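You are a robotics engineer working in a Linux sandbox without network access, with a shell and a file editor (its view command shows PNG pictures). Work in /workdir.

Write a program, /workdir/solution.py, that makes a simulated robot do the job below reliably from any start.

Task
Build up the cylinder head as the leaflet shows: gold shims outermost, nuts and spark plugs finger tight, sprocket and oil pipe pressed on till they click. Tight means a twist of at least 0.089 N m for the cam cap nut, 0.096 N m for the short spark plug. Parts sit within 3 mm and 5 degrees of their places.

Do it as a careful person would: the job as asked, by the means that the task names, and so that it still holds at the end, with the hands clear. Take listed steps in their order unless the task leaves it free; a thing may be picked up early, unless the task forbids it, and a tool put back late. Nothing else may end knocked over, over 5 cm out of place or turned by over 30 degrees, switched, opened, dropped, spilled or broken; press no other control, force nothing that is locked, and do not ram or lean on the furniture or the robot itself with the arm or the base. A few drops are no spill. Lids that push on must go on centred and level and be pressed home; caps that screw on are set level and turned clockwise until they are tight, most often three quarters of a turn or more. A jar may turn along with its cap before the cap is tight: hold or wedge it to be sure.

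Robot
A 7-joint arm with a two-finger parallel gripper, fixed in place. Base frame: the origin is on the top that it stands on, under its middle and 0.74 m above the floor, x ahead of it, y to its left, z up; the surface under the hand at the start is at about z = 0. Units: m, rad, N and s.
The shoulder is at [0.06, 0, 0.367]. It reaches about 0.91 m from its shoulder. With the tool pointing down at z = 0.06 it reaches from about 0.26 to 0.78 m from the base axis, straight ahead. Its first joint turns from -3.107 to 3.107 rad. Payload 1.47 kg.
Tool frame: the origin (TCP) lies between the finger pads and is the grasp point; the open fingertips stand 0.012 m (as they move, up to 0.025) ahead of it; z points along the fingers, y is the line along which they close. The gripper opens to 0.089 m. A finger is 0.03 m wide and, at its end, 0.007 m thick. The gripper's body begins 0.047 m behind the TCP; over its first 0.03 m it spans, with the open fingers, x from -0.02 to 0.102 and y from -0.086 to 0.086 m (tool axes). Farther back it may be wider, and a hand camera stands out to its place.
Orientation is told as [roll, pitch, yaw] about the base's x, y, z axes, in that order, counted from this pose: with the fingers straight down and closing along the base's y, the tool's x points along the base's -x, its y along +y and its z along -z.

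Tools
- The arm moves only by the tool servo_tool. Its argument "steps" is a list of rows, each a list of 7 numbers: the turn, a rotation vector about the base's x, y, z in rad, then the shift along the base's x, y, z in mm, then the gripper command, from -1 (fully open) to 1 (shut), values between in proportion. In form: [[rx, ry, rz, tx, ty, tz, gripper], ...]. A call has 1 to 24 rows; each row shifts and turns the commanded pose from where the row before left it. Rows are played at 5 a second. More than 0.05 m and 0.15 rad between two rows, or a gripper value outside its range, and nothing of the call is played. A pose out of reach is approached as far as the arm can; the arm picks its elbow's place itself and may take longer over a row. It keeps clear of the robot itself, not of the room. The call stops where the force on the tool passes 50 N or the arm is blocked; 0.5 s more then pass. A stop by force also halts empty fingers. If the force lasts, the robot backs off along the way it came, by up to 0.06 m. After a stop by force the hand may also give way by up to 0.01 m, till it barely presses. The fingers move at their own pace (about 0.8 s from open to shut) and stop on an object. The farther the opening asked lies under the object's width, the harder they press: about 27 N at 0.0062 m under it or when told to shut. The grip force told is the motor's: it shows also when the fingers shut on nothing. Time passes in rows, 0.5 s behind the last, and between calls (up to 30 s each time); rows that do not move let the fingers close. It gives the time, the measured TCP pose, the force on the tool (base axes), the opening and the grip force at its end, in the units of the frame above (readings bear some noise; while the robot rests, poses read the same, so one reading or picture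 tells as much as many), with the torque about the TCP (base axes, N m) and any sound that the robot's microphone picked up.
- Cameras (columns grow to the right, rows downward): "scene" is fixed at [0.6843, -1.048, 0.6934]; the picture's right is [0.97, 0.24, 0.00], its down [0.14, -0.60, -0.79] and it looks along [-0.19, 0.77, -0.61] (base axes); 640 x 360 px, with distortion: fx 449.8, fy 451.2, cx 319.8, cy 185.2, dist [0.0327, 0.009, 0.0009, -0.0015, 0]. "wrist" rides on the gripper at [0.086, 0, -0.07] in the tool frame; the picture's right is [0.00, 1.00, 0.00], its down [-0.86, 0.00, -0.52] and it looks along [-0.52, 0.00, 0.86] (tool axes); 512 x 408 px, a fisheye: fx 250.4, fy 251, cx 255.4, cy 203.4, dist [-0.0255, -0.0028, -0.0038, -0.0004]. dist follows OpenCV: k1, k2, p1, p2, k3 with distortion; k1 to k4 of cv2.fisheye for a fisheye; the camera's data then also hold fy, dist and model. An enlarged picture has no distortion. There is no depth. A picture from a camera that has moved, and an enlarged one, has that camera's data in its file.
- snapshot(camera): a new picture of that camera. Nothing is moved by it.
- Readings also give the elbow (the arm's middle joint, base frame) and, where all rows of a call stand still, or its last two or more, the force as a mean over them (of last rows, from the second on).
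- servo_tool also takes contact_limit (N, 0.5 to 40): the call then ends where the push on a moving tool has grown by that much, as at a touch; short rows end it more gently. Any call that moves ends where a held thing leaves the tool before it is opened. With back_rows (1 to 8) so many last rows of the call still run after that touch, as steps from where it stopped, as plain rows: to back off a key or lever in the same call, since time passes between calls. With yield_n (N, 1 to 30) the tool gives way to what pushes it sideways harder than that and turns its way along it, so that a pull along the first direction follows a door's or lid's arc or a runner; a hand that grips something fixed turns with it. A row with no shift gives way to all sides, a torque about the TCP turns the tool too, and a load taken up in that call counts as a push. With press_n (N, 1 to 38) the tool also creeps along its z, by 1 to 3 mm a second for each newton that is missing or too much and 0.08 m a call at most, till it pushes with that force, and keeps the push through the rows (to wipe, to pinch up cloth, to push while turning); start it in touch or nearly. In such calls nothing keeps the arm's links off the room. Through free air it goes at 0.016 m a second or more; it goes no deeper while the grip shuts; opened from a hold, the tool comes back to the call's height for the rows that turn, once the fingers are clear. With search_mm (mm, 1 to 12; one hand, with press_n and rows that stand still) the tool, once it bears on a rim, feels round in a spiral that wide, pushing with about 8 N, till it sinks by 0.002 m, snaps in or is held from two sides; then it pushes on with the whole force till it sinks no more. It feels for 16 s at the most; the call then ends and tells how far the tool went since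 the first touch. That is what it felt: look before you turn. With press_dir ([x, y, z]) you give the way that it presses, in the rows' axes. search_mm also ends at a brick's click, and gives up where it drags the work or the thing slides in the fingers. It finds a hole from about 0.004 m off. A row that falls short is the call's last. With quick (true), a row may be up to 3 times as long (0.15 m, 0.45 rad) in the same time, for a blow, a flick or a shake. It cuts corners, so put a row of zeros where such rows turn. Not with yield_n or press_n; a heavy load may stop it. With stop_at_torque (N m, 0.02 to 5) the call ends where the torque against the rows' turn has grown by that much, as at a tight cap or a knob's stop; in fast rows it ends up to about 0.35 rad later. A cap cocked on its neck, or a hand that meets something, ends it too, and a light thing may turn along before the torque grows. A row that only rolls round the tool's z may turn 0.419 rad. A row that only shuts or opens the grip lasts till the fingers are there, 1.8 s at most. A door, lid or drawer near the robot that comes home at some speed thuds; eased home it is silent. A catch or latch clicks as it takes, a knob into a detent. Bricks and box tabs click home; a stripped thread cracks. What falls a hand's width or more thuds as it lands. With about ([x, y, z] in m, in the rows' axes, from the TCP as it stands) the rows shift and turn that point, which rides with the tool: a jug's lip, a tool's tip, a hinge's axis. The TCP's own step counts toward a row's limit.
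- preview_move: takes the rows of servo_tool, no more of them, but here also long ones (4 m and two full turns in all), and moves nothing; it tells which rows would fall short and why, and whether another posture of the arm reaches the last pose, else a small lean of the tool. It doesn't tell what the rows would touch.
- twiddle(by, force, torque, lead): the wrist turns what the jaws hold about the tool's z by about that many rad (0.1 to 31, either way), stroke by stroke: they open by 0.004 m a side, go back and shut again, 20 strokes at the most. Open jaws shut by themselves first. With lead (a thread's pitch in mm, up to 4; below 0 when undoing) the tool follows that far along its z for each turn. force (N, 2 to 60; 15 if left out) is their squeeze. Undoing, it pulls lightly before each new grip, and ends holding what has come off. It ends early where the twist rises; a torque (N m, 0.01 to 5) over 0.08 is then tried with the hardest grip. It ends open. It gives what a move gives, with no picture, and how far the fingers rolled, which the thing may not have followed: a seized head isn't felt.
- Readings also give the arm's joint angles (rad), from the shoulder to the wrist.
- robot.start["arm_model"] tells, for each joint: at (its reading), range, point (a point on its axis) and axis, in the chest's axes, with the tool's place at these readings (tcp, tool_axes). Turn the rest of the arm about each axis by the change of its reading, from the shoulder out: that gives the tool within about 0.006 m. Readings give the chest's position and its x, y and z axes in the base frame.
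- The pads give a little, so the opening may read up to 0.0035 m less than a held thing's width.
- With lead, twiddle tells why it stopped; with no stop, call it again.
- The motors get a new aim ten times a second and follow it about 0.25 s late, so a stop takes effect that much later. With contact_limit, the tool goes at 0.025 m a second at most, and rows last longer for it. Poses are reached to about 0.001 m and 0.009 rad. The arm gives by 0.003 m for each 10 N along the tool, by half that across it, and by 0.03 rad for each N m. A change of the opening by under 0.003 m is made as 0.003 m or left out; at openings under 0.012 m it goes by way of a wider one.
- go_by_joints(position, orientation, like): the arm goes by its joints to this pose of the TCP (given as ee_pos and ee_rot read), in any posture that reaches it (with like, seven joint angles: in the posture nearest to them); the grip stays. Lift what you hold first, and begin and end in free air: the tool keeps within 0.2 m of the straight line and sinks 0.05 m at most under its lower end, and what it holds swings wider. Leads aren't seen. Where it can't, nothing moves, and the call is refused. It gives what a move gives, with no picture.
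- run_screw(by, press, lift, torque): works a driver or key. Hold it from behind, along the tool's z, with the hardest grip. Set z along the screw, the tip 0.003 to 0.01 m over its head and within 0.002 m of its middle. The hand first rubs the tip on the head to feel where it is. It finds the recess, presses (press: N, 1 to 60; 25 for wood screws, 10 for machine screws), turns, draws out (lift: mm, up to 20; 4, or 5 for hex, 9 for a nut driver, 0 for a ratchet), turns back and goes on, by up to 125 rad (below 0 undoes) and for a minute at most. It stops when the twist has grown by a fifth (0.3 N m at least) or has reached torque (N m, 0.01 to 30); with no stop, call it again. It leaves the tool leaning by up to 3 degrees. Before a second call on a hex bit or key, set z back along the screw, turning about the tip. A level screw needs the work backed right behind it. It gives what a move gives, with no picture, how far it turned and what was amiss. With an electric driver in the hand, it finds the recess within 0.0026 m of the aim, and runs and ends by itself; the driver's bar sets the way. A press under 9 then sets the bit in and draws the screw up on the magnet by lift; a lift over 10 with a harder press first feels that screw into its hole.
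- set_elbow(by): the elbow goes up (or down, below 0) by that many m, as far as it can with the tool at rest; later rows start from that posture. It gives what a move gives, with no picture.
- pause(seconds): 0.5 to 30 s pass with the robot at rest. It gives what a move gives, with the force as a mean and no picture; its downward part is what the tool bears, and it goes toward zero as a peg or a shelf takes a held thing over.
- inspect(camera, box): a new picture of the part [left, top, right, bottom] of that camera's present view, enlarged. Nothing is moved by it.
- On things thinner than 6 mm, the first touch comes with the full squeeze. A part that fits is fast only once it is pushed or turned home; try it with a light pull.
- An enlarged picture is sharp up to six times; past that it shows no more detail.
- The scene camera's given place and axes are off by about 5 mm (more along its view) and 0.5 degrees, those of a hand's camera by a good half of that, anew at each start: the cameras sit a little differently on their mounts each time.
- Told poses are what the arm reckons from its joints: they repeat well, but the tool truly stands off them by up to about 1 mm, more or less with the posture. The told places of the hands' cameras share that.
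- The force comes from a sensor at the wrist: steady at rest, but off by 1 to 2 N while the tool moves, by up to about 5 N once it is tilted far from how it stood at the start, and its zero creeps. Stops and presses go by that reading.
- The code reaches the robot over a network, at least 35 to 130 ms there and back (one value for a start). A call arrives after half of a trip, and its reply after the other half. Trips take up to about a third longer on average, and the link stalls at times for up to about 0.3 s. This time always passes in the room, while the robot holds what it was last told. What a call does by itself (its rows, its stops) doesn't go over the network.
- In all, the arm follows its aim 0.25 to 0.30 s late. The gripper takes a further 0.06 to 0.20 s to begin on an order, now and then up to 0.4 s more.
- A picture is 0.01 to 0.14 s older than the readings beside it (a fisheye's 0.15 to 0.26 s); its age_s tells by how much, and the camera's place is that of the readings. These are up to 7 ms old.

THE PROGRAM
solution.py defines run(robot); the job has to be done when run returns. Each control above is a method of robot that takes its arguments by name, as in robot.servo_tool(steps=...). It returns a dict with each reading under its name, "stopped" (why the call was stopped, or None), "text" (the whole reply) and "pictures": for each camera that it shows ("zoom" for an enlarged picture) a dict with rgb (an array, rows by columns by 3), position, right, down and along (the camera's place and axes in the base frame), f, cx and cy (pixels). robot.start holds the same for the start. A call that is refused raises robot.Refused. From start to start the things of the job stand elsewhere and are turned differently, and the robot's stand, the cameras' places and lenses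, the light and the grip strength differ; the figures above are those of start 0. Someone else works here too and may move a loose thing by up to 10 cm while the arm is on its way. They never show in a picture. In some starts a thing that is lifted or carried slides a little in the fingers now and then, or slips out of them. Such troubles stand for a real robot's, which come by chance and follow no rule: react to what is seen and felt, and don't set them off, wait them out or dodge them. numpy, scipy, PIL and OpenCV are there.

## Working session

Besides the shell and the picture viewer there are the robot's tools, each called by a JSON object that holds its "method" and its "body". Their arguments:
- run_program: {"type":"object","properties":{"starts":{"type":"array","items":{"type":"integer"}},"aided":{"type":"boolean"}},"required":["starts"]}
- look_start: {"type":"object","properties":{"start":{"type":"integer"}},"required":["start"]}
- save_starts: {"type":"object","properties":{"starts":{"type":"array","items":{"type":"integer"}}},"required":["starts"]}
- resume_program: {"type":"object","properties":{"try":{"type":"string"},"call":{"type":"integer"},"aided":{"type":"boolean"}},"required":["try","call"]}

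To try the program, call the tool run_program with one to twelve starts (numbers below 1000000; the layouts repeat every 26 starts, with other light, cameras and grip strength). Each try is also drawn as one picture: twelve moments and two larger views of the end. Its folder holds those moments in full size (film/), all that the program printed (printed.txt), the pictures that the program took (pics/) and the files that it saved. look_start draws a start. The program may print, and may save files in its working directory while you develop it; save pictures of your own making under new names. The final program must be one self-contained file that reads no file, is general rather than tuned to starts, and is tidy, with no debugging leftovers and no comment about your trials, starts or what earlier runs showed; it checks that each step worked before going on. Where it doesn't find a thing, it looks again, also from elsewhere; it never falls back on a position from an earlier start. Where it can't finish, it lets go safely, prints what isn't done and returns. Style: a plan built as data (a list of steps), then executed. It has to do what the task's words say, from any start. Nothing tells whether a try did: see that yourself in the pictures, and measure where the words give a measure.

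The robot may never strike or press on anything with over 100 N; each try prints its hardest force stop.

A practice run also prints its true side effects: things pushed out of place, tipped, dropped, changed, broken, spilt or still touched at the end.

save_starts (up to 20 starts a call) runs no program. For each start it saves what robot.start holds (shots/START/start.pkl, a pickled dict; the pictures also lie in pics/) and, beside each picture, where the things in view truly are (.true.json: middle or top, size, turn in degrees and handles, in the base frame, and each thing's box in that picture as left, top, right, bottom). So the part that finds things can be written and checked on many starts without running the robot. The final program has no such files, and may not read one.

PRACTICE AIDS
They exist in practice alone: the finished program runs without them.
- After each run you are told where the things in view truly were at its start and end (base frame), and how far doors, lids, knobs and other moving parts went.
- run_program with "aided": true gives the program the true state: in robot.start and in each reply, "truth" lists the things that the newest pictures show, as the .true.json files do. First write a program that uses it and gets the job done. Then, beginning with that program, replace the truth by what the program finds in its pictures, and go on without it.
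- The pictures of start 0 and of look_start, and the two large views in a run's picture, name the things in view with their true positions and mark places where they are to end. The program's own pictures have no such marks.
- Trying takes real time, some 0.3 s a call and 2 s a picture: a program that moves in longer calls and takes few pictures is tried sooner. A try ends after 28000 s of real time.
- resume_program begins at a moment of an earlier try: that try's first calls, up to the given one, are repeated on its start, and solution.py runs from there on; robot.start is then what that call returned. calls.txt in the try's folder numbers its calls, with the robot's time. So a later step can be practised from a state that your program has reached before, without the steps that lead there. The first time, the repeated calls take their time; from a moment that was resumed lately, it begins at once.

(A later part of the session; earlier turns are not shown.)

```bash
cd /workdir; cut -c1-170 runs/022_start9/log.txt | awk '/PLAN spacer/{p=1} p' | grep -v "seat 0\|grip w" | head -130
```

```text
 222.8 PLAN spacer at (109, 0) (225.2,3.6,35.0)z0.00 seat c0.9 w28 0/0 o38 > 0/0 o36 at (120.7,0.0,124.0) 4s
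 230.5   track True 0.84 len131 moved (0.3,-1.0,-0.0)  TRUE-est(-1.8,-0.4,0.0) t90
 245.9   push True gap -0.7 aside 0.4 F (2.8,0.2,-0.5)
 248.2   gauge views 1 best 0.72 head 0.62 gap -0.2 aside 0.0  TRUE-est(-1.0,-0.6,-1.0) t90
 248.2 PLAN sprocket at (122, 0) (290.2,3.6,48.0)z0.00 seat c0.1 w55 9/0 o65 > 9/0 o65 at (121.4,0.0,117.9) 0s
 252.0   track True 0.93 len159 moved (-0.3,-1.1,-0.0) 
 265.2    said ['heard: snap'] at (118.9,-0.1,116.6) F (4.0,-0.8,-2.2) w54.8
 266.3   push True gap -1.1 aside 0.3 F (0.1,0.4,-0.1)
 266.3   click True gap -1.4
 268.3   gauge views 1 best 0.92 head 0.62 gap -0.7 aside 0.0 
 268.3 PLAN oil pipe at (0, 35) (250.0,99.0,47.1)z1.00 seat c0.1 w12 0/0 o22 > 0/0 o22 at (0.0,35.0,140.0) 1s
 273.8   track True 0.72 len237 moved (-0.7,-2.0,0.0) 
 288.9    said ['stopped in row 10: TOUCH'] at (0.6,34.7,137.0) F (-0.7,0.0,0.7) w12.8
 288.9   push True gap 0.6 aside 0.4 F (-0.7,0.0,0.7)
 290.8    said ['stopped in row 5: TOUCH'] at (0.8,34.3,137.0) F (-1.3,0.9,2.5) w12.8
 292.8    said ['heard: snap'] at (0.1,35.0,135.4) F (-7.6,6.8,18.9) w12.8
 296.1   click True gap -0.7
 298.2   gauge views 1 best 0.75 head 0.90 gap 1.7 aside 0.1 
 306.4 examine plug True (365.3,-78.2,10.0)z-0.05 moved (0.4,-0.5,1.2) ev 107 112 105 104 117 5 es 118/0.66 132/0.70 116/0.66 113/0.65 137/0.72 -35/0.32 
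 306.4 PLAN plug at (-50, -64) (365.3,-78.2,10.0)z-0.05 DOWN c5.3 w23 52/0 o28 > 39/0 o33 at (387.3,214.3,35.8) 3s
 315.7   track True 0.75 len310 moved (-1.4,-0.7,-0.0) 
 324.9   straighten 1.43 1.48 -0.74 0.90 -0.25 0.34 1.38 > 1.18 1.17 -0.13 0.98 -1.09 0.56 1.64 3.2s
 331.7    said ['stopped in row 7: TOUCH'] at (387.7,214.8,35.3) F (-0.2,0.9,0.7) w23.6
 335.3   set down 0.70/0.71/0.65/0.62/0.63/0.69
 339.6   straighten 0.72 1.29 0.75 1.44 -1.00 0.15 -0.07 > 1.27 0.89 0.16 1.51 1.01 0.24 -1.45 4.3s
 347.6 examine plug True (262.0,142.2,24.7)z0.01 moved (-0.1,0.2,-0.6) ev 51 30 61 63 -21 51 es 139/0.73 121/0.68 97/0.62 126/0.69 -10/0.38 70/0.56 
 347.6 PLAN plug at (-50, -64) (262.0,142.2,24.7)z0.01 DOWN c1.3 w12 0/0 o22 > 0/0 o22 at (-425.6,-4.1,33.0) 8s
 360.6   track True 0.69 len320 moved (0.4,0.1,-0.0) 
 375.8    said ['stopped in row 7: TOUCH'] at (-424.4,-4.9,31.0) F (0.0,0.0,0.0) w12.0
 379.0   set down 0.67/0.67/0.68/0.34/0.68/0.68
 382.9   straighten 1.86 -0.51 -2.28 2.53 -0.99 0.46 0.18 > -0.24 0.14 -0.02 2.63 0.01 0.37 -0.55 3.9s
 389.3 examine plug True (-422.0,-16.8,10.3)z0.00 moved (0.0,0.3,-0.1) ev 160 156 141 159 128 89 es 100/0.63 99/0.63 101/0.65 100/0.63 57/0.54 -12/0.37 
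 389.3 PLAN plug at (-50, -64) (-422.0,-16.8,10.3)z0.00 seat c2.1 w12 59/-15 o22 > -29/0 o22 at (-40.0,-81.3,111.7) 1s
 394.1   track True 0.68 len339 moved (0.4,1.2,0.0) 
 409.7    said ['stopped in row 4: TOUCH'] at (-41.3,-81.1,109.5) F (-0.1,0.3,1.1) w11.2
 409.7   push True gap 6.6 aside 0.9 F (-0.1,0.3,1.1)
 411.9   gauge views 1 best 0.53 head 0.80 gap 5.4 aside 0.1 
 411.9 PLAN plug at (-50, -64) (-49.9,-63.9,89.6)z1.00 seat c0.3 w12 0/0 o22 > 0/0 o22 at (-50.0,-64.0,117.0) 3s
 417.4   track True 0.62 len299 moved (-0.4,-0.3,0.0) 
 423.3    said ['stopped in row 1: TOUCH'] at (-50.6,-64.2,112.2) F (-1.0,-0.6,0.1) w12.0
 423.3   push True gap 5.4 aside 1.4 F (-1.0,-0.6,0.1)
 484.1    said ['fingers rolled: 19.199', 'strokes: 7'] at (-50.9,-64.0,108.0) F (-0.1,-0.1,-0.2) w18.4
 519.5    said ['fingers rolled: 5.812', 'strokes: 4', 'stopped: the twist at the wrist rose to the torque asked for'] at (-50.8,-64.0,107.3) F (-0.4,0.1,-0.2) w18.4
 520.5   gauge views 1 best 0.62 head 0.70 gap 0.6 aside 0.1 
 530.0 examine plug True (379.8,211.1,9.7)z0.09 moved (1.9,-1.9,-0.7) ev 91 93 107 44 109 47 es 120/0.68 122/0.68 132/0.70 -4/0.39 130/0.69 2/0.40 
 530.0 PLAN plug at (50, -64) (379.8,211.1,9.7)z0.09 seat c1.7 w12 -25/0 o22 > 59/0 o22 at (37.1,-76.9,116.5) 0s
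 541.4   track True 0.61 len310 moved (0.5,0.9,0.0) 
 562.5    said ['stopped in row 3: TOUCH'] at (38.0,-76.4,121.3) F (-0.4,1.9,0.6) w11.2
 578.6    said ['the tool went since the first touch: [0.0026, -0.0038, -0.0102]', 'stopped in row 2: the held thing left the tool; the commanded pose is now the measured
 578.6   push None gap 3.1 aside 4.1 F (-0.5,1.9,0.1)
 578.6 PRINT plug at (50, -64): it slipped out of the fingers
 584.1   straighten -0.26 1.10 0.91 1.57 0.12 1.10 -1.98 > 0.32 0.76 0.09 1.54 0.82 1.40 -2.33 3.2s
 597.5   straighten 1.52 0.10 -0.64 2.14 -0.18 0.77 0.97 > 0.91 0.08 -0.02 2.13 -0.27 0.78 1.02 2.6s
 600.6   verify 0.43 0.65 dropped 0
 600.6 stock tapp(-338,-114,27 z1.0) nut(-314,69,21 z1.0) tapp(-130,59,27 z1.0) nut(-191,-111,21 z1.0) nut(-181,-74,21 z1.0) tapp(-125,-145,11 z1.0) nut(-359,26,6 z1.0) t
 600.6   gauge views 0 best 0.20 head 0.72/0.71/0.83 LOST
 600.6 PRINT plug at (50, -64): it is not on its seat
 621.8   verify 0.41 0.41 0.34 0.41 0.73 0.90 0.54 0.79 1.01 0.55 0.99 0.72 dropped 0
 621.8 stock tapp(-338,-114,27 z1.0) nut(-314,69,21 z1.0) tapp(-130,59,27 z1.0) nut(-191,-111,21 z1.0) nut(-181,-74,21 z1.0) tapp(-125,-145,11 z1.0) nut(-359,26,6 z1.0) t
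 644.9 examine plug False (-111.7,232.3,14.4)z0.14 moved (0.0,0.0,0.0) ev -11 -4 -7 -2 -5 -2 es -19/0.21 -6/0.29 -16/0.20 -3/0.34 7/0.48 -1/0.33 
 652.7   verify 0.34 0.65 0.69 dropped 0
 652.7 stock tapp(-338,-114,27 z1.0) nut(-314,69,21 z1.0) tapp(-130,59,27 z1.0) nut(-191,-111,21 z1.0) nut(-181,-74,21 z1.0) tapp(-125,-145,11 z1.0) nut(-359,26,6 z1.0) t
 676.6   verify 0.40 0.37 0.37 0.26 0.66 0.89 0.76 0.90 0.90 0.72 0.89 0.63 dropped 0
 676.6 stock tapp(-338,-114,27 z1.0) nut(-314,69,21 z1.0) tapp(-130,59,27 z1.0) nut(-191,-111,21 z1.0) nut(-181,-74,21 z1.0) tapp(-125,-145,11 z1.0) nut(-359,26,6 z1.0) t
 695.5 examine plug False (-8.3,68.5,25.4)z0.00 moved (0.0,0.0,0.0) ev -45 -27 -26 -22 -24 -22 es -79/0.22 -56/0.23 -69/0.22 -55/0.21 -67/0.23 -57/0.21 
 704.8   verify 0.34 0.56 0.52 0.66 dropped 0
 704.8 stock tapp(-338,-114,27 z1.0) nut(-314,69,21 z1.0) tapp(-130,59,27 z1.0) nut(-191,-111,21 z1.0) nut(-181,-74,21 z1.0) tapp(-125,-145,11 z1.0) nut(-359,26,6 z1.0) t
 726.8   straighten 0.48 -0.39 -0.63 2.56 -0.07 0.75 -0.81 > -0.14 -0.32 -0.02 2.55 0.27 0.77 -1.07 2.6s
 728.6   verify 0.44 0.47 0.35 0.40 0.74 0.93 0.67 0.78 0.85 0.62 0.89 0.63 dropped 0
 728.6 stock tapp(-338,-114,27 z1.0) nut(-314,69,21 z1.0) tapp(-130,59,27 z1.0) nut(-191,-111,21 z1.0) nut(-181,-74,21 z1.0) tapp(-125,-145,11 z1.0) nut(-359,26,6 z1.0) t
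 728.6 PRINT Stopped: no plug was found.
 739.4 PRINT Not done: plug at (50, -64)
 739.4 END real 1211s
```

```bash
cd /workdir; cut -c1-170 runs/022_start12/log.txt | awk '/PLAN spacer/{p=1} p' | grep -v "seat 0\|grip w" | head -90; for s in 4 9 12; do awk '/PLAN spacer/{exit} 1' runs/022_start$s/log.txt | grep "PRINT\|PLAN\|said\|stock" | grep -v TOUCH | cut -c1-260; done
```

```text
 165.5 PLAN spacer at (109, 0) (225.2,3.6,35.0)z0.00 seat c0.9 w28 0/0 o38 > 0/0 o36 at (120.7,0.0,124.0) 4s
 173.5   track True 0.85 len129 moved (0.3,-0.5,-0.0)  TRUE-est(-1.5,0.4,0.0) t90
 188.1   push True gap -0.8 aside 0.4 F (2.4,-0.3,-1.5)
 190.3   gauge views 1 best 0.82 head 0.64 gap -0.2 aside 0.0  TRUE-est(-0.8,0.6,-1.0) t90
 190.3 PLAN sprocket at (122, 0) (290.2,3.6,48.0)z0.00 seat c0.1 w55 9/0 o65 > 9/0 o65 at (121.4,0.0,117.9) 0s
 194.2   track True 0.93 len159 moved (-0.2,-0.7,0.0) 
 208.2    said ['heard: snap'] at (118.3,-0.2,116.0) F (2.4,1.3,-1.7) w54.8
 208.2   push True gap -0.8 aside 0.2 F (2.4,1.3,-1.7)
 208.2   click True gap -1.0
 210.6   gauge views 1 best 0.91 head 0.62 gap -0.8 aside 0.1 
 210.6 PLAN oil pipe at (0, 35) (250.0,99.0,47.1)z1.00 seat c0.2 w12 0/0 o22 > 0/0 o22 at (-6.0,35.0,135.5) 1s
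 216.8   track True 0.71 len240 moved (-0.3,-0.8,0.0) 
 233.2    said ['stopped in row 10: TOUCH'] at (-6.0,34.0,132.9) F (-0.9,0.8,0.9) w12.7
 233.2   push True gap 1.6 aside 0.7 F (-0.9,0.8,0.9)
 235.1    said ['stopped in row 5: TOUCH'] at (-6.0,33.5,132.8) F (-1.1,1.2,1.6) w12.7
 242.0    said ['heard: snap'] at (-6.1,33.9,127.8) F (-5.0,6.4,20.9) w12.7
 245.5   click True gap -3.5
 247.9   gauge views 1 best 0.77 head 0.86 gap 1.5 aside 0.0 
 255.7 examine plug True (285.3,121.1,25.8)z0.01 moved (-1.4,-1.0,-3.3) ev 48 55 53 39 59 15 es 11/0.42 77/0.58 3/0.41 15/0.44 77/0.58 -42/0.30 
 255.7 PLAN plug at (-50, -64) (285.3,121.1,25.8)z0.01 DOWN c3.2 w13 0/-16 o23 > 0/0 o23 at (-420.0,48.7,33.0) 10s
 271.8   track True 0.52 len308 moved (-0.8,0.6,0.0) 
 288.8   set down 0.43/0.64/0.51/0.14/0.37/0.51
 298.9 examine plug True (276.6,-115.0,23.9)z0.01 moved (-0.1,0.1,-2.5) ev 104 102 -18 74 61 106 es 151/0.75 154/0.76 -21/0.35 117/0.67 88/0.61 165/0.78 
 298.9 PLAN plug at (-50, -64) (276.6,-115.0,23.9)z0.01 DOWN c3.8 w74 -24/0 o82 > 4/0 o84 at (-426.5,-15.8,24.7) 5s
 311.2   track True 0.76 len259 moved (-0.6,-1.3,0.1) 
 333.1   set down 0.71/0.77/0.77/0.24/0.77/0.77
 339.0 examine plug True (-428.0,-18.4,10.5)z0.01 moved (-2.7,3.9,-1.5) ev 2 166 171 164 101 56 es -64/0.26 122/0.67 126/0.68 119/0.66 34/0.48 -50/0.29 
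 339.0 PLAN plug at (-50, -64) (-428.0,-18.4,10.5)z0.01 seat c1.6 w12 59/0 o22 > -29/0 o22 at (-50.0,-79.7,114.2) 0s
 345.2   track True 0.70 len351 moved (0.2,0.9,0.0) 
 361.4    said ['stopped in row 4: TOUCH'] at (-50.8,-80.7,110.8) F (-1.1,0.8,-1.2) w11.5
 361.4   push True gap 6.7 aside 0.7 F (-1.1,0.8,-1.2)
 363.6   gauge views 1 best 0.59 head 0.86 gap 6.2 aside 0.1 
 363.6 PLAN plug at (-50, -64) (-50.1,-63.9,90.4)z1.00 seat c0.3 w12 0/0 o22 > 0/0 o22 at (-50.0,-64.0,124.0) 3s
 370.0   track True 0.74 len264 moved (-0.1,-0.9,0.0) 
 375.9    said ['stopped in row 1: TOUCH'] at (-50.4,-64.4,119.8) F (-1.0,0.1,0.0) w11.5
 375.9   push True gap 6.2 aside 0.8 F (-1.0,0.1,0.0)
 436.9    said ['fingers rolled: 19.024', 'strokes: 7'] at (-50.4,-64.9,116.3) F (-0.0,0.4,-0.3) w18.0
 480.0    said ['fingers rolled: 6.336', 'strokes: 5', 'stopped: the twist at the wrist rose to the torque asked for'] at (-50.4,-64.0,115.0) F (-0.3,0.6,-0.4) w18.0
 481.1   gauge views 1 best 0.60 head 0.84 gap 1.0 aside 0.1 
 487.2   straighten -0.62 0.08 -0.63 2.48 0.29 0.81 0.48 > -1.16 0.07 -0.09 2.48 0.24 0.80 0.53 2.6s
 490.6 examine plug True (-417.0,88.0,10.6)z-0.01 moved (2.1,0.5,-1.0) ev 131 161 163 152 88 62 es 60/0.54 100/0.63 101/0.63 99/0.63 18/0.44 -18/0.36 
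 490.6 PLAN plug at (50, -64) (-417.0,88.0,10.6)z-0.01 seat c2.5 w10 -30/0 o20 > 59/0 o20 at (35.0,-79.0,120.3) 0s
 503.1   track True 0.71 len312 moved (0.3,2.4,-0.1) 
 527.5    said ['stopped in row 4: TOUCH'] at (35.2,-79.1,119.3) F (-1.2,0.8,-1.8) w10.3
 527.5   push True gap 8.6 aside 0.6 F (-1.2,0.8,-1.8)
 529.6   gauge views 1 best 0.65 head 0.89 gap 6.8 aside 0.1 
 529.6 PLAN plug at (50, -64) (49.9,-63.9,91.1)z1.00 seat c0.3 w12 0/0 o22 > 0/0 o22 at (50.0,-64.0,124.0) 3s
 535.4   straighten -0.86 1.16 0.61 1.13 0.35 1.47 -2.14 > -0.58 1.04 0.09 1.10 0.78 1.64 -2.30 5.8s
 541.9   track True 0.58 len296 moved (0.5,-0.3,-0.0) 
 548.1    said ['stopped in row 2: TOUCH'] at (49.3,-63.6,120.2) F (-0.6,0.4,-0.3) w11.2
 548.1   push True gap 6.8 aside 0.5 F (-0.6,0.4,-0.3)
 609.9    said ['fingers rolled: 19.024', 'strokes: 7'] at (49.6,-64.6,115.3) F (-0.1,0.4,-0.1) w18.0
 652.9    said ['fingers rolled: 5.341', 'strokes: 5', 'stopped: the twist at the wrist rose to the torque asked for'] at (49.6,-64.9,115.4) F (-0.0,0.6,-0.4) w18.0
 654.0   gauge views 1 best 0.71 head 0.91 gap 0.8 aside 0.1 
 655.6 PRINT The cylinder head is built up.
 655.6 END real 1115s
  39.0 stock cap(-173,112,24 z1.0) cap(-326,177,20 z0.9) nut(-262,4,21 z1.0) nut(-188,154,21 z1.0) nut(-257,33,21 z1.0) tapp(30,90,26 z1.0) tapp(-67,-142,12 z1.0) plug(164,93,23 z0.0) nut(-220,156,21 z1.0) tapp(-82,94,26 z1.0) plug(259,-116,25 z0.0) tapp(-107,
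  39.0 PLAN camshaft at (0, 0) (19.0,131.6,75.1)z0.00 seat c0.1 w17 0/0 o27 > 0/0 o27 at (0.0,0.0,121.7) 1s
 100.6 PLAN cap at (-50, 0) (-173.3,113.2,25.0)z1.00 seat c0.1 w64 0/0 o74 > 0/0 o74 at (-50.0,0.0,127.0) 1s
 134.8 PLAN cap at (50, 0) (-326.5,178.1,20.6)z0.94 seat c0.9 w64 0/20 o74 > 0/0 o74 at (56.0,-0.0,130.0) 2s
  42.8 stock cap(-240,138,24 z1.0) cap(-248,-158,15 z0.1) tapp(-338,-114,27 z1.0) nut(-314,69,21 z1.0) tapp(-130,59,27 z1.0) plug(365,-77,8 z0.1) nut(-191,-111,21 z1.0) nut(-181,-74,21 z1.0) plug(261,142,25 z0.0) tapp(-125,-145,11 z1.0) nut(-359,26,6 z1.0) tap
  42.8 PLAN camshaft at (0, 0) (19.0,131.6,75.1)z0.00 seat c0.0 w17 0/0 o27 > 0/0 o27 at (0.0,0.0,121.7) 1s
 101.3 PLAN cap at (-50, 0) (-240.5,138.4,24.3)z1.00 seat c0.1 w64 0/0 o74 > 0/0 o74 at (-50.0,0.0,130.0) 1s
 123.0 stock cap(-248,-158,15 z0.1) tapp(-338,-114,27 z1.0) nut(-314,69,21 z1.0) tapp(-130,59,27 z1.0) plug(365,-77,8 z0.1) nut(-191,-111,21 z1.0) nut(-181,-74,21 z1.0) plug(261,142,25 z0.0) tapp(-125,-145,11 z1.0) nut(-359,26,6 z1.0) tapp(-102,169,27 z1.0) ca
 123.0 PRINT cap at (-50, 0): it is not as it was
 134.4 PLAN cap at (-50, 0) (-226.6,63.0,24.3)z1.00 seat c0.5 w64 0/0 o72 > 0/0 o74 at (-56.0,0.0,127.0) 1s
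 168.5 PLAN cap at (50, 0) (-247.1,-158.7,9.2)z0.00 DOWN c2.8 w64 -9/0 o74 > 60/0 o74 at (-429.2,-34.7,25.8) 1s
 199.0 PLAN cap at (50, 0) (-422.3,-39.5,9.3)z1.00 seat c0.1 w64 0/0 o74 > 0/0 o74 at (50.0,0.0,127.0) 0s
  43.4 stock cap(-208,70,24 z1.0) tapp(-354,-93,11 z1.0) tapp(-183,-121,26 z1.0) nut(-334,77,21 z1.0) nut(-323,44,21 z1.0) tapp(-275,-71,26 z1.0) nut(-330,132,21 z1.0) tapp(-147,84,26 z1.0) cap(-24,153,24 z1.0) plug(276,-115,26 z0.1) plug(286,120,29 z0.1) nut(
  43.4 PLAN camshaft at (0, 0) (19.0,131.6,75.1)z0.00 seat c0.1 w17 0/0 o27 > 0/0 o27 at (0.0,-0.0,121.7) 0s
 103.3 PLAN cap at (-50, 0) (-24.3,153.5,24.7)z1.00 seat c0.1 w64 0/0 o74 > 0/0 o74 at (-50.0,0.0,130.0) 1s
 137.6 PLAN cap at (50, 0) (-208.6,70.6,24.3)z1.00 seat c0.1 w64 0/0 o74 > 0/0 o74 at (50.0,-0.0,127.0) 0s
```

```bash
cd /workdir; wc -l src/*; cat build.sh
```

```text
  212 src/10_geometry.py
   64 src/20_models.py
  138 src/25_kinds.py
  237 src/30_vision.py
  224 src/40_hand.py
  110 src/45_find.py
   95 src/47_parts.py
  142 src/50_bench.py
  234 src/55_scout.py
  250 src/60_grasp.py
  242 src/70_fitter.py
 1948 total
#!/bin/sh
# build.sh            -> the final program;  build.sh a.py b.py -> library + those files (development)
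if [ $# -eq 0 ]; then cat src/*.py > solution.py; else cat src/*.py "$@" > solution.py; fi
python3 -m py_compile solution.py && wc -l solution.py
```

```bash
cd /workdir; cat src/70_fitter*
```

```text
# ---------------------------------------------------------------- taking, fitting and fastening

TRIES = 12
SINK = 0.8      # how much deeper than the pinch the hand is sent, as it ends a little short
LEAD, TIGHT = 1.25, 0.13    # the threads' pitch in mm, and the twist to end at in N m


class Fitter:
    def __init__(self, robot):
        self.hand = Hand(robot)
        self.bench = Bench(self.hand)
        self.scout, self.planner = Scout(self.bench), Planner(self.bench)
        self.troubles = (Setback, robot.Refused)
        self.move = None

    def is_done(self, step):
        return (step.part is not None and step.has_reached(self.bench.head, step.part.pose, HOME)
                and (step.fast or not (step.thread or step.clicks)))

    def carry_out(self, step):
        for _ in range(TRIES):
            try:
                self.recover(step)
                if not self.is_done(step):
                    self.work_on(step)
            except self.troubles as trouble:
                print(f"{step}: {trouble}")
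            if self.is_done(step) and not self.bench.held:
                return
        raise DeadEnd("too many tries came to nothing")

    def work_on(self, step):
        """Takes a part once, and brings it as near to the end of the step as that grip allows."""
        part = step.part or self.scout.loose_part(step.kind)
        self.move = move = self.planner.move_for(part, step)
        part.troubles += 1
        if move is None:
            part.looks = 0
            raise (Setback if part.troubles < 4 else DeadEnd)(f"there is no way to take the {step.kind.name}")
        self.pick_up(part)
        if not move.to_seat:
            step.part, part.fitted = None, False
            self.set_down(move.put, move.put.tool @ move.in_hand)
            return
        clicks = self.hand.clicks
        self.insert(step)
        step.part, part.fitted = part, True
        if step.clicks:
            step.fast = self.click(step, clicks)
        if step.thread and self.present_hold().axial:
            step.fast = self.screw(step)
        self.let_go(move.put)
        self.scout.gauge(step)

    def pick_up(self, part):
        hand, bench, move = self.hand, self.bench, self.move
        way, out = move.pick.way, unit(move.pick.way)
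        bench.travel(pose(way) @ move.pick.tool, move.pick.opening)
        if not self.scout.track(part) and part.looks < 2 and not part.fitted:
            self.scout.verify(part)
            raise Setback("it is not as it was")
        tool = part.pose @ inv(move.in_hand)
        if distance(tool, move.pick.tool) > 2.5 and not self.planner.room(tool, move.hold, bench.obstacles([part]), way):
            raise Setback("it has shifted")
        hand.line(pose(way) @ tool)
        hand.advance(pose(-SINK * out) @ tool, 10, 5)
        reached = (hand.tool[:3, 3] - tool[:3, 3]) @ out < 2
        if reached:
            hand.set_opening(0)
        if not reached or not -3.5 < hand.opening - move.hold.width < move.hold.skew + 2.5:
            self.planner.shunned.append(tool)
            hand.set_opening(move.pick.opening)
            hand.line(pose(way) @ tool)
            part.looks = 0
            if not reached:
                self.scout.search_near(part.centre)
            raise Setback("the fingers did not get it" if reached else "the fingers met something")
        offset = apply(inv(hand.tool), tool[:3, 3])
        bench.held, bench.in_hand = part, shift(offset[0], 0, offset[2]) @ move.in_hand
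        self.scout.sight_grip()
        if not part.fitted:
            hand.follow([pose(share * way + lift * EZ) @ hand.aim for share, lift in ((0.2, 2), (1, 2), (1, 10))])
            self.check_held()

    def present_hold(self):
        return replace(self.move.hold, tool=inv(self.bench.in_hand))

    def has_lost_hold(self):
        return self.hand.opening < self.move.hold.width - 4.5

    def check_held(self):
        if self.has_lost_hold():
            raise Setback("it slipped out of the fingers")

    def check_slide(self, step):
        """A part that has slid in the fingers must still leave them room at the seat, and a screwed one be held square."""
        bench, move, hold = self.bench, self.move, self.present_hold()
        if distance(bench.in_hand, move.in_hand) > 2.5 or np.linalg.norm(rotvec_between(bench.in_hand, move.in_hand)) > 0.07:
            tool = step.correction(move.put.tool @ bench.in_hand, move.put.tool @ move.in_hand) @ move.put.tool
            if step.thread and not step.stands and not hold.axial or not self.planner.room(tool, hold, bench.obstacles()):
                raise Setback("it has slid in the fingers")

    def set_down(self, stance, goal):
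        """Sets the held part down at that pose."""
        hand, bench, part = self.hand, self.bench, self.bench.held
        bench.travel(pose(stance.way) @ goal @ inv(bench.in_hand))
        self.check_held()
        self.scout.sight_slip(hand.picture(apply(hand.tool @ bench.in_hand, part.kind.shape.centre), part.kind.shape.radius + 15))
        tool = goal @ inv(bench.in_hand)
        hand.line(pose(0.4 * stance.way) @ tool)
        hand.advance(shift(z=-2) @ tool, 3, 4)
        self.let_go(stance)
        part.looks = 0
        if stance is not self.move.pick:
            part.pose = settled(part.kind, part.pose, bench.head)

    def let_go(self, stance):
        hand, bench = self.hand, self.bench
        bench.held.pose = hand.tool @ bench.in_hand
        bench.held = None
        if hand.command > 0.99:
            hand.set_opening(stance.opening)
        hand.line(pose(stance.way) @ hand.aim, rests=1)

    def insert(self, step):
        """Brings the held part in as far as it goes without being screwed or clicked."""
        hand, bench = self.hand, self.bench
        if step.part and step.has_reached(bench.head, step.part.pose, step.engage) and self.push_in(step, bench.head):
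            return
        step.part, bench.held.fitted = None, False
        for _ in range(3):
            self.back_out(step)
            T = nearest_to(self.move.put.tool @ bench.in_hand, step.pose_at(bench.head, step.standoff) @ step.kind.symmetries)
            bench.travel(step.correction(self.move.put.tool @ bench.in_hand, T) @ self.move.put.tool)
            if self.push_in(step, self.line_up(step)):
                return
        self.planner.shunned.append(self.move.put.tool)
        raise Setback("it does not go in")

    def line_up(self, step):
        """Brings the held part square before its seat, just short of touching. Gives the head frame as seen from there."""
        for _ in range(4):
            self.check_held()
            head, T = self.scout.sight_seat(step)
            self.check_slide(step)
            goal = nearest_to(T, step.pose_at(head, step.engage + 3) @ step.kind.symmetries)
            gap, aside = step.gap_of(head, T)
            self.hand.line(step.correction(T, goal) @ self.hand.aim, 15, rests=1)
            if gap < step.engage + 6 and aside < 0.8:
                break
        return head

    def push_in(self, step, head):
        hand, out, free_force = self.hand, step.out(head), self.hand.force

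        def gap():
            return step.gap_of(head, hand.tool @ self.bench.in_hand)[0]

        goal = pose(-out * (max(gap() - step.thread, 0) + 2)) @ hand.aim
        for _ in range(4):
            before = gap()
            hand.line(goal, 3 if step.engage > 10 else 1.5, contact_limit=step.push)
            if gap() < step.thread + step.play or before - gap() < 1:
                break
        if gap() > step.thread + step.play and step.guided:
            hand.follow([], rests=2, press_n=10, search_mm=3, press_dir=(-out).tolist())
            hand.aim = hand.tool
        hand.ease(free_force)
        self.check_held()
        short, aside = step.gap_of(head, hand.tool @ self.bench.in_hand)
        return short < step.thread + step.play and aside < 4.5

    def back_out(self, step):
        gap, aside = step.gap_of(self.bench.head, self.hand.tool @ self.bench.in_hand)
        if -5 < gap < step.standoff and aside < 12:
            self.hand.line(pose(step.out(self.bench.head) * (step.standoff - gap)) @ self.hand.aim, 10)

    def click(self, step, clicks_before):
        hand, out, free_force = self.hand, step.out(self.bench.head), self.hand.force
        stiffness = 1.4 + 1.6 * (out @ hand.tool[:3, 2]) ** 2
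        for force in (12, 20, 28):
            if hand.clicks == clicks_before:
                hand.line(pose(-out * (force / stiffness + 3)) @ hand.aim, 1.5, contact_limit=force)
                hand.ease(free_force)
        if hand.clicks > clicks_before:
            return True
        pushed = hand.tool
        hand.line(pose(out * 6) @ hand.aim, 0.7, contact_limit=4)
        holds = hand.stopped and distance(hand.tool, pushed) < 1.2
        self.push_in(step, self.bench.head)
        return holds

    def screw(self, step):
        hand = self.hand
        left = step.gap_of(self.bench.head, hand.tool @ self.bench.in_hand)[0] / LEAD * 2 * PI + 12
        while left > 1:
            rolled, tight = hand.twiddle(min(left, 25), TIGHT, LEAD)
            if tight:
                return True
            left -= max(rolled, 5)
        return False

    def recover(self, step):
        """Empties the hand after a try that came to nothing."""
        hand, bench, part = self.hand, self.bench, self.bench.held
        if part is None:
            return
        hand.aim = hand.tool
        if self.has_lost_hold():
            self.let_go(Stance(hand.tool, 20, 0, HOVER * EZ))
            self.scout.trace_dropped(part, step)
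        elif part.fitted:
            self.let_go(self.move.pick)
        else:
            self.back_out(step)
            self.scout.find_head_again()
            put = self.planner.put_away(part, self.present_hold(), step)
            self.set_down(put or self.move.pick, put.tool @ bench.in_hand if put else part.pose)

    def withdraw(self, step):
        """Leaves the hand empty and well above the work."""
        try:
            self.recover(step)
        except self.troubles as trouble:
            print(f"{step}: {trouble}")
        self.hand.line(shift(z=max(0, 260 - self.hand.aim[2, 3])) @ self.hand.aim)


def run(robot):
    plan, fitter = build_plan(), Fitter(robot)
    step = plan[0]
    try:
        fitter.scout.find_head()
        fitter.scout.survey()
        for step in plan:
            fitter.carry_out(step)
    except (DeadEnd, *fitter.troubles) as trouble:
        print(f"Stopped: {trouble}.")
    fitter.withdraw(step)
    undone = [str(step) for step in plan if not fitter.is_done(step)]
    print("Not done: " + "; ".join(undone) if undone else "The cylinder head is built up.")
```

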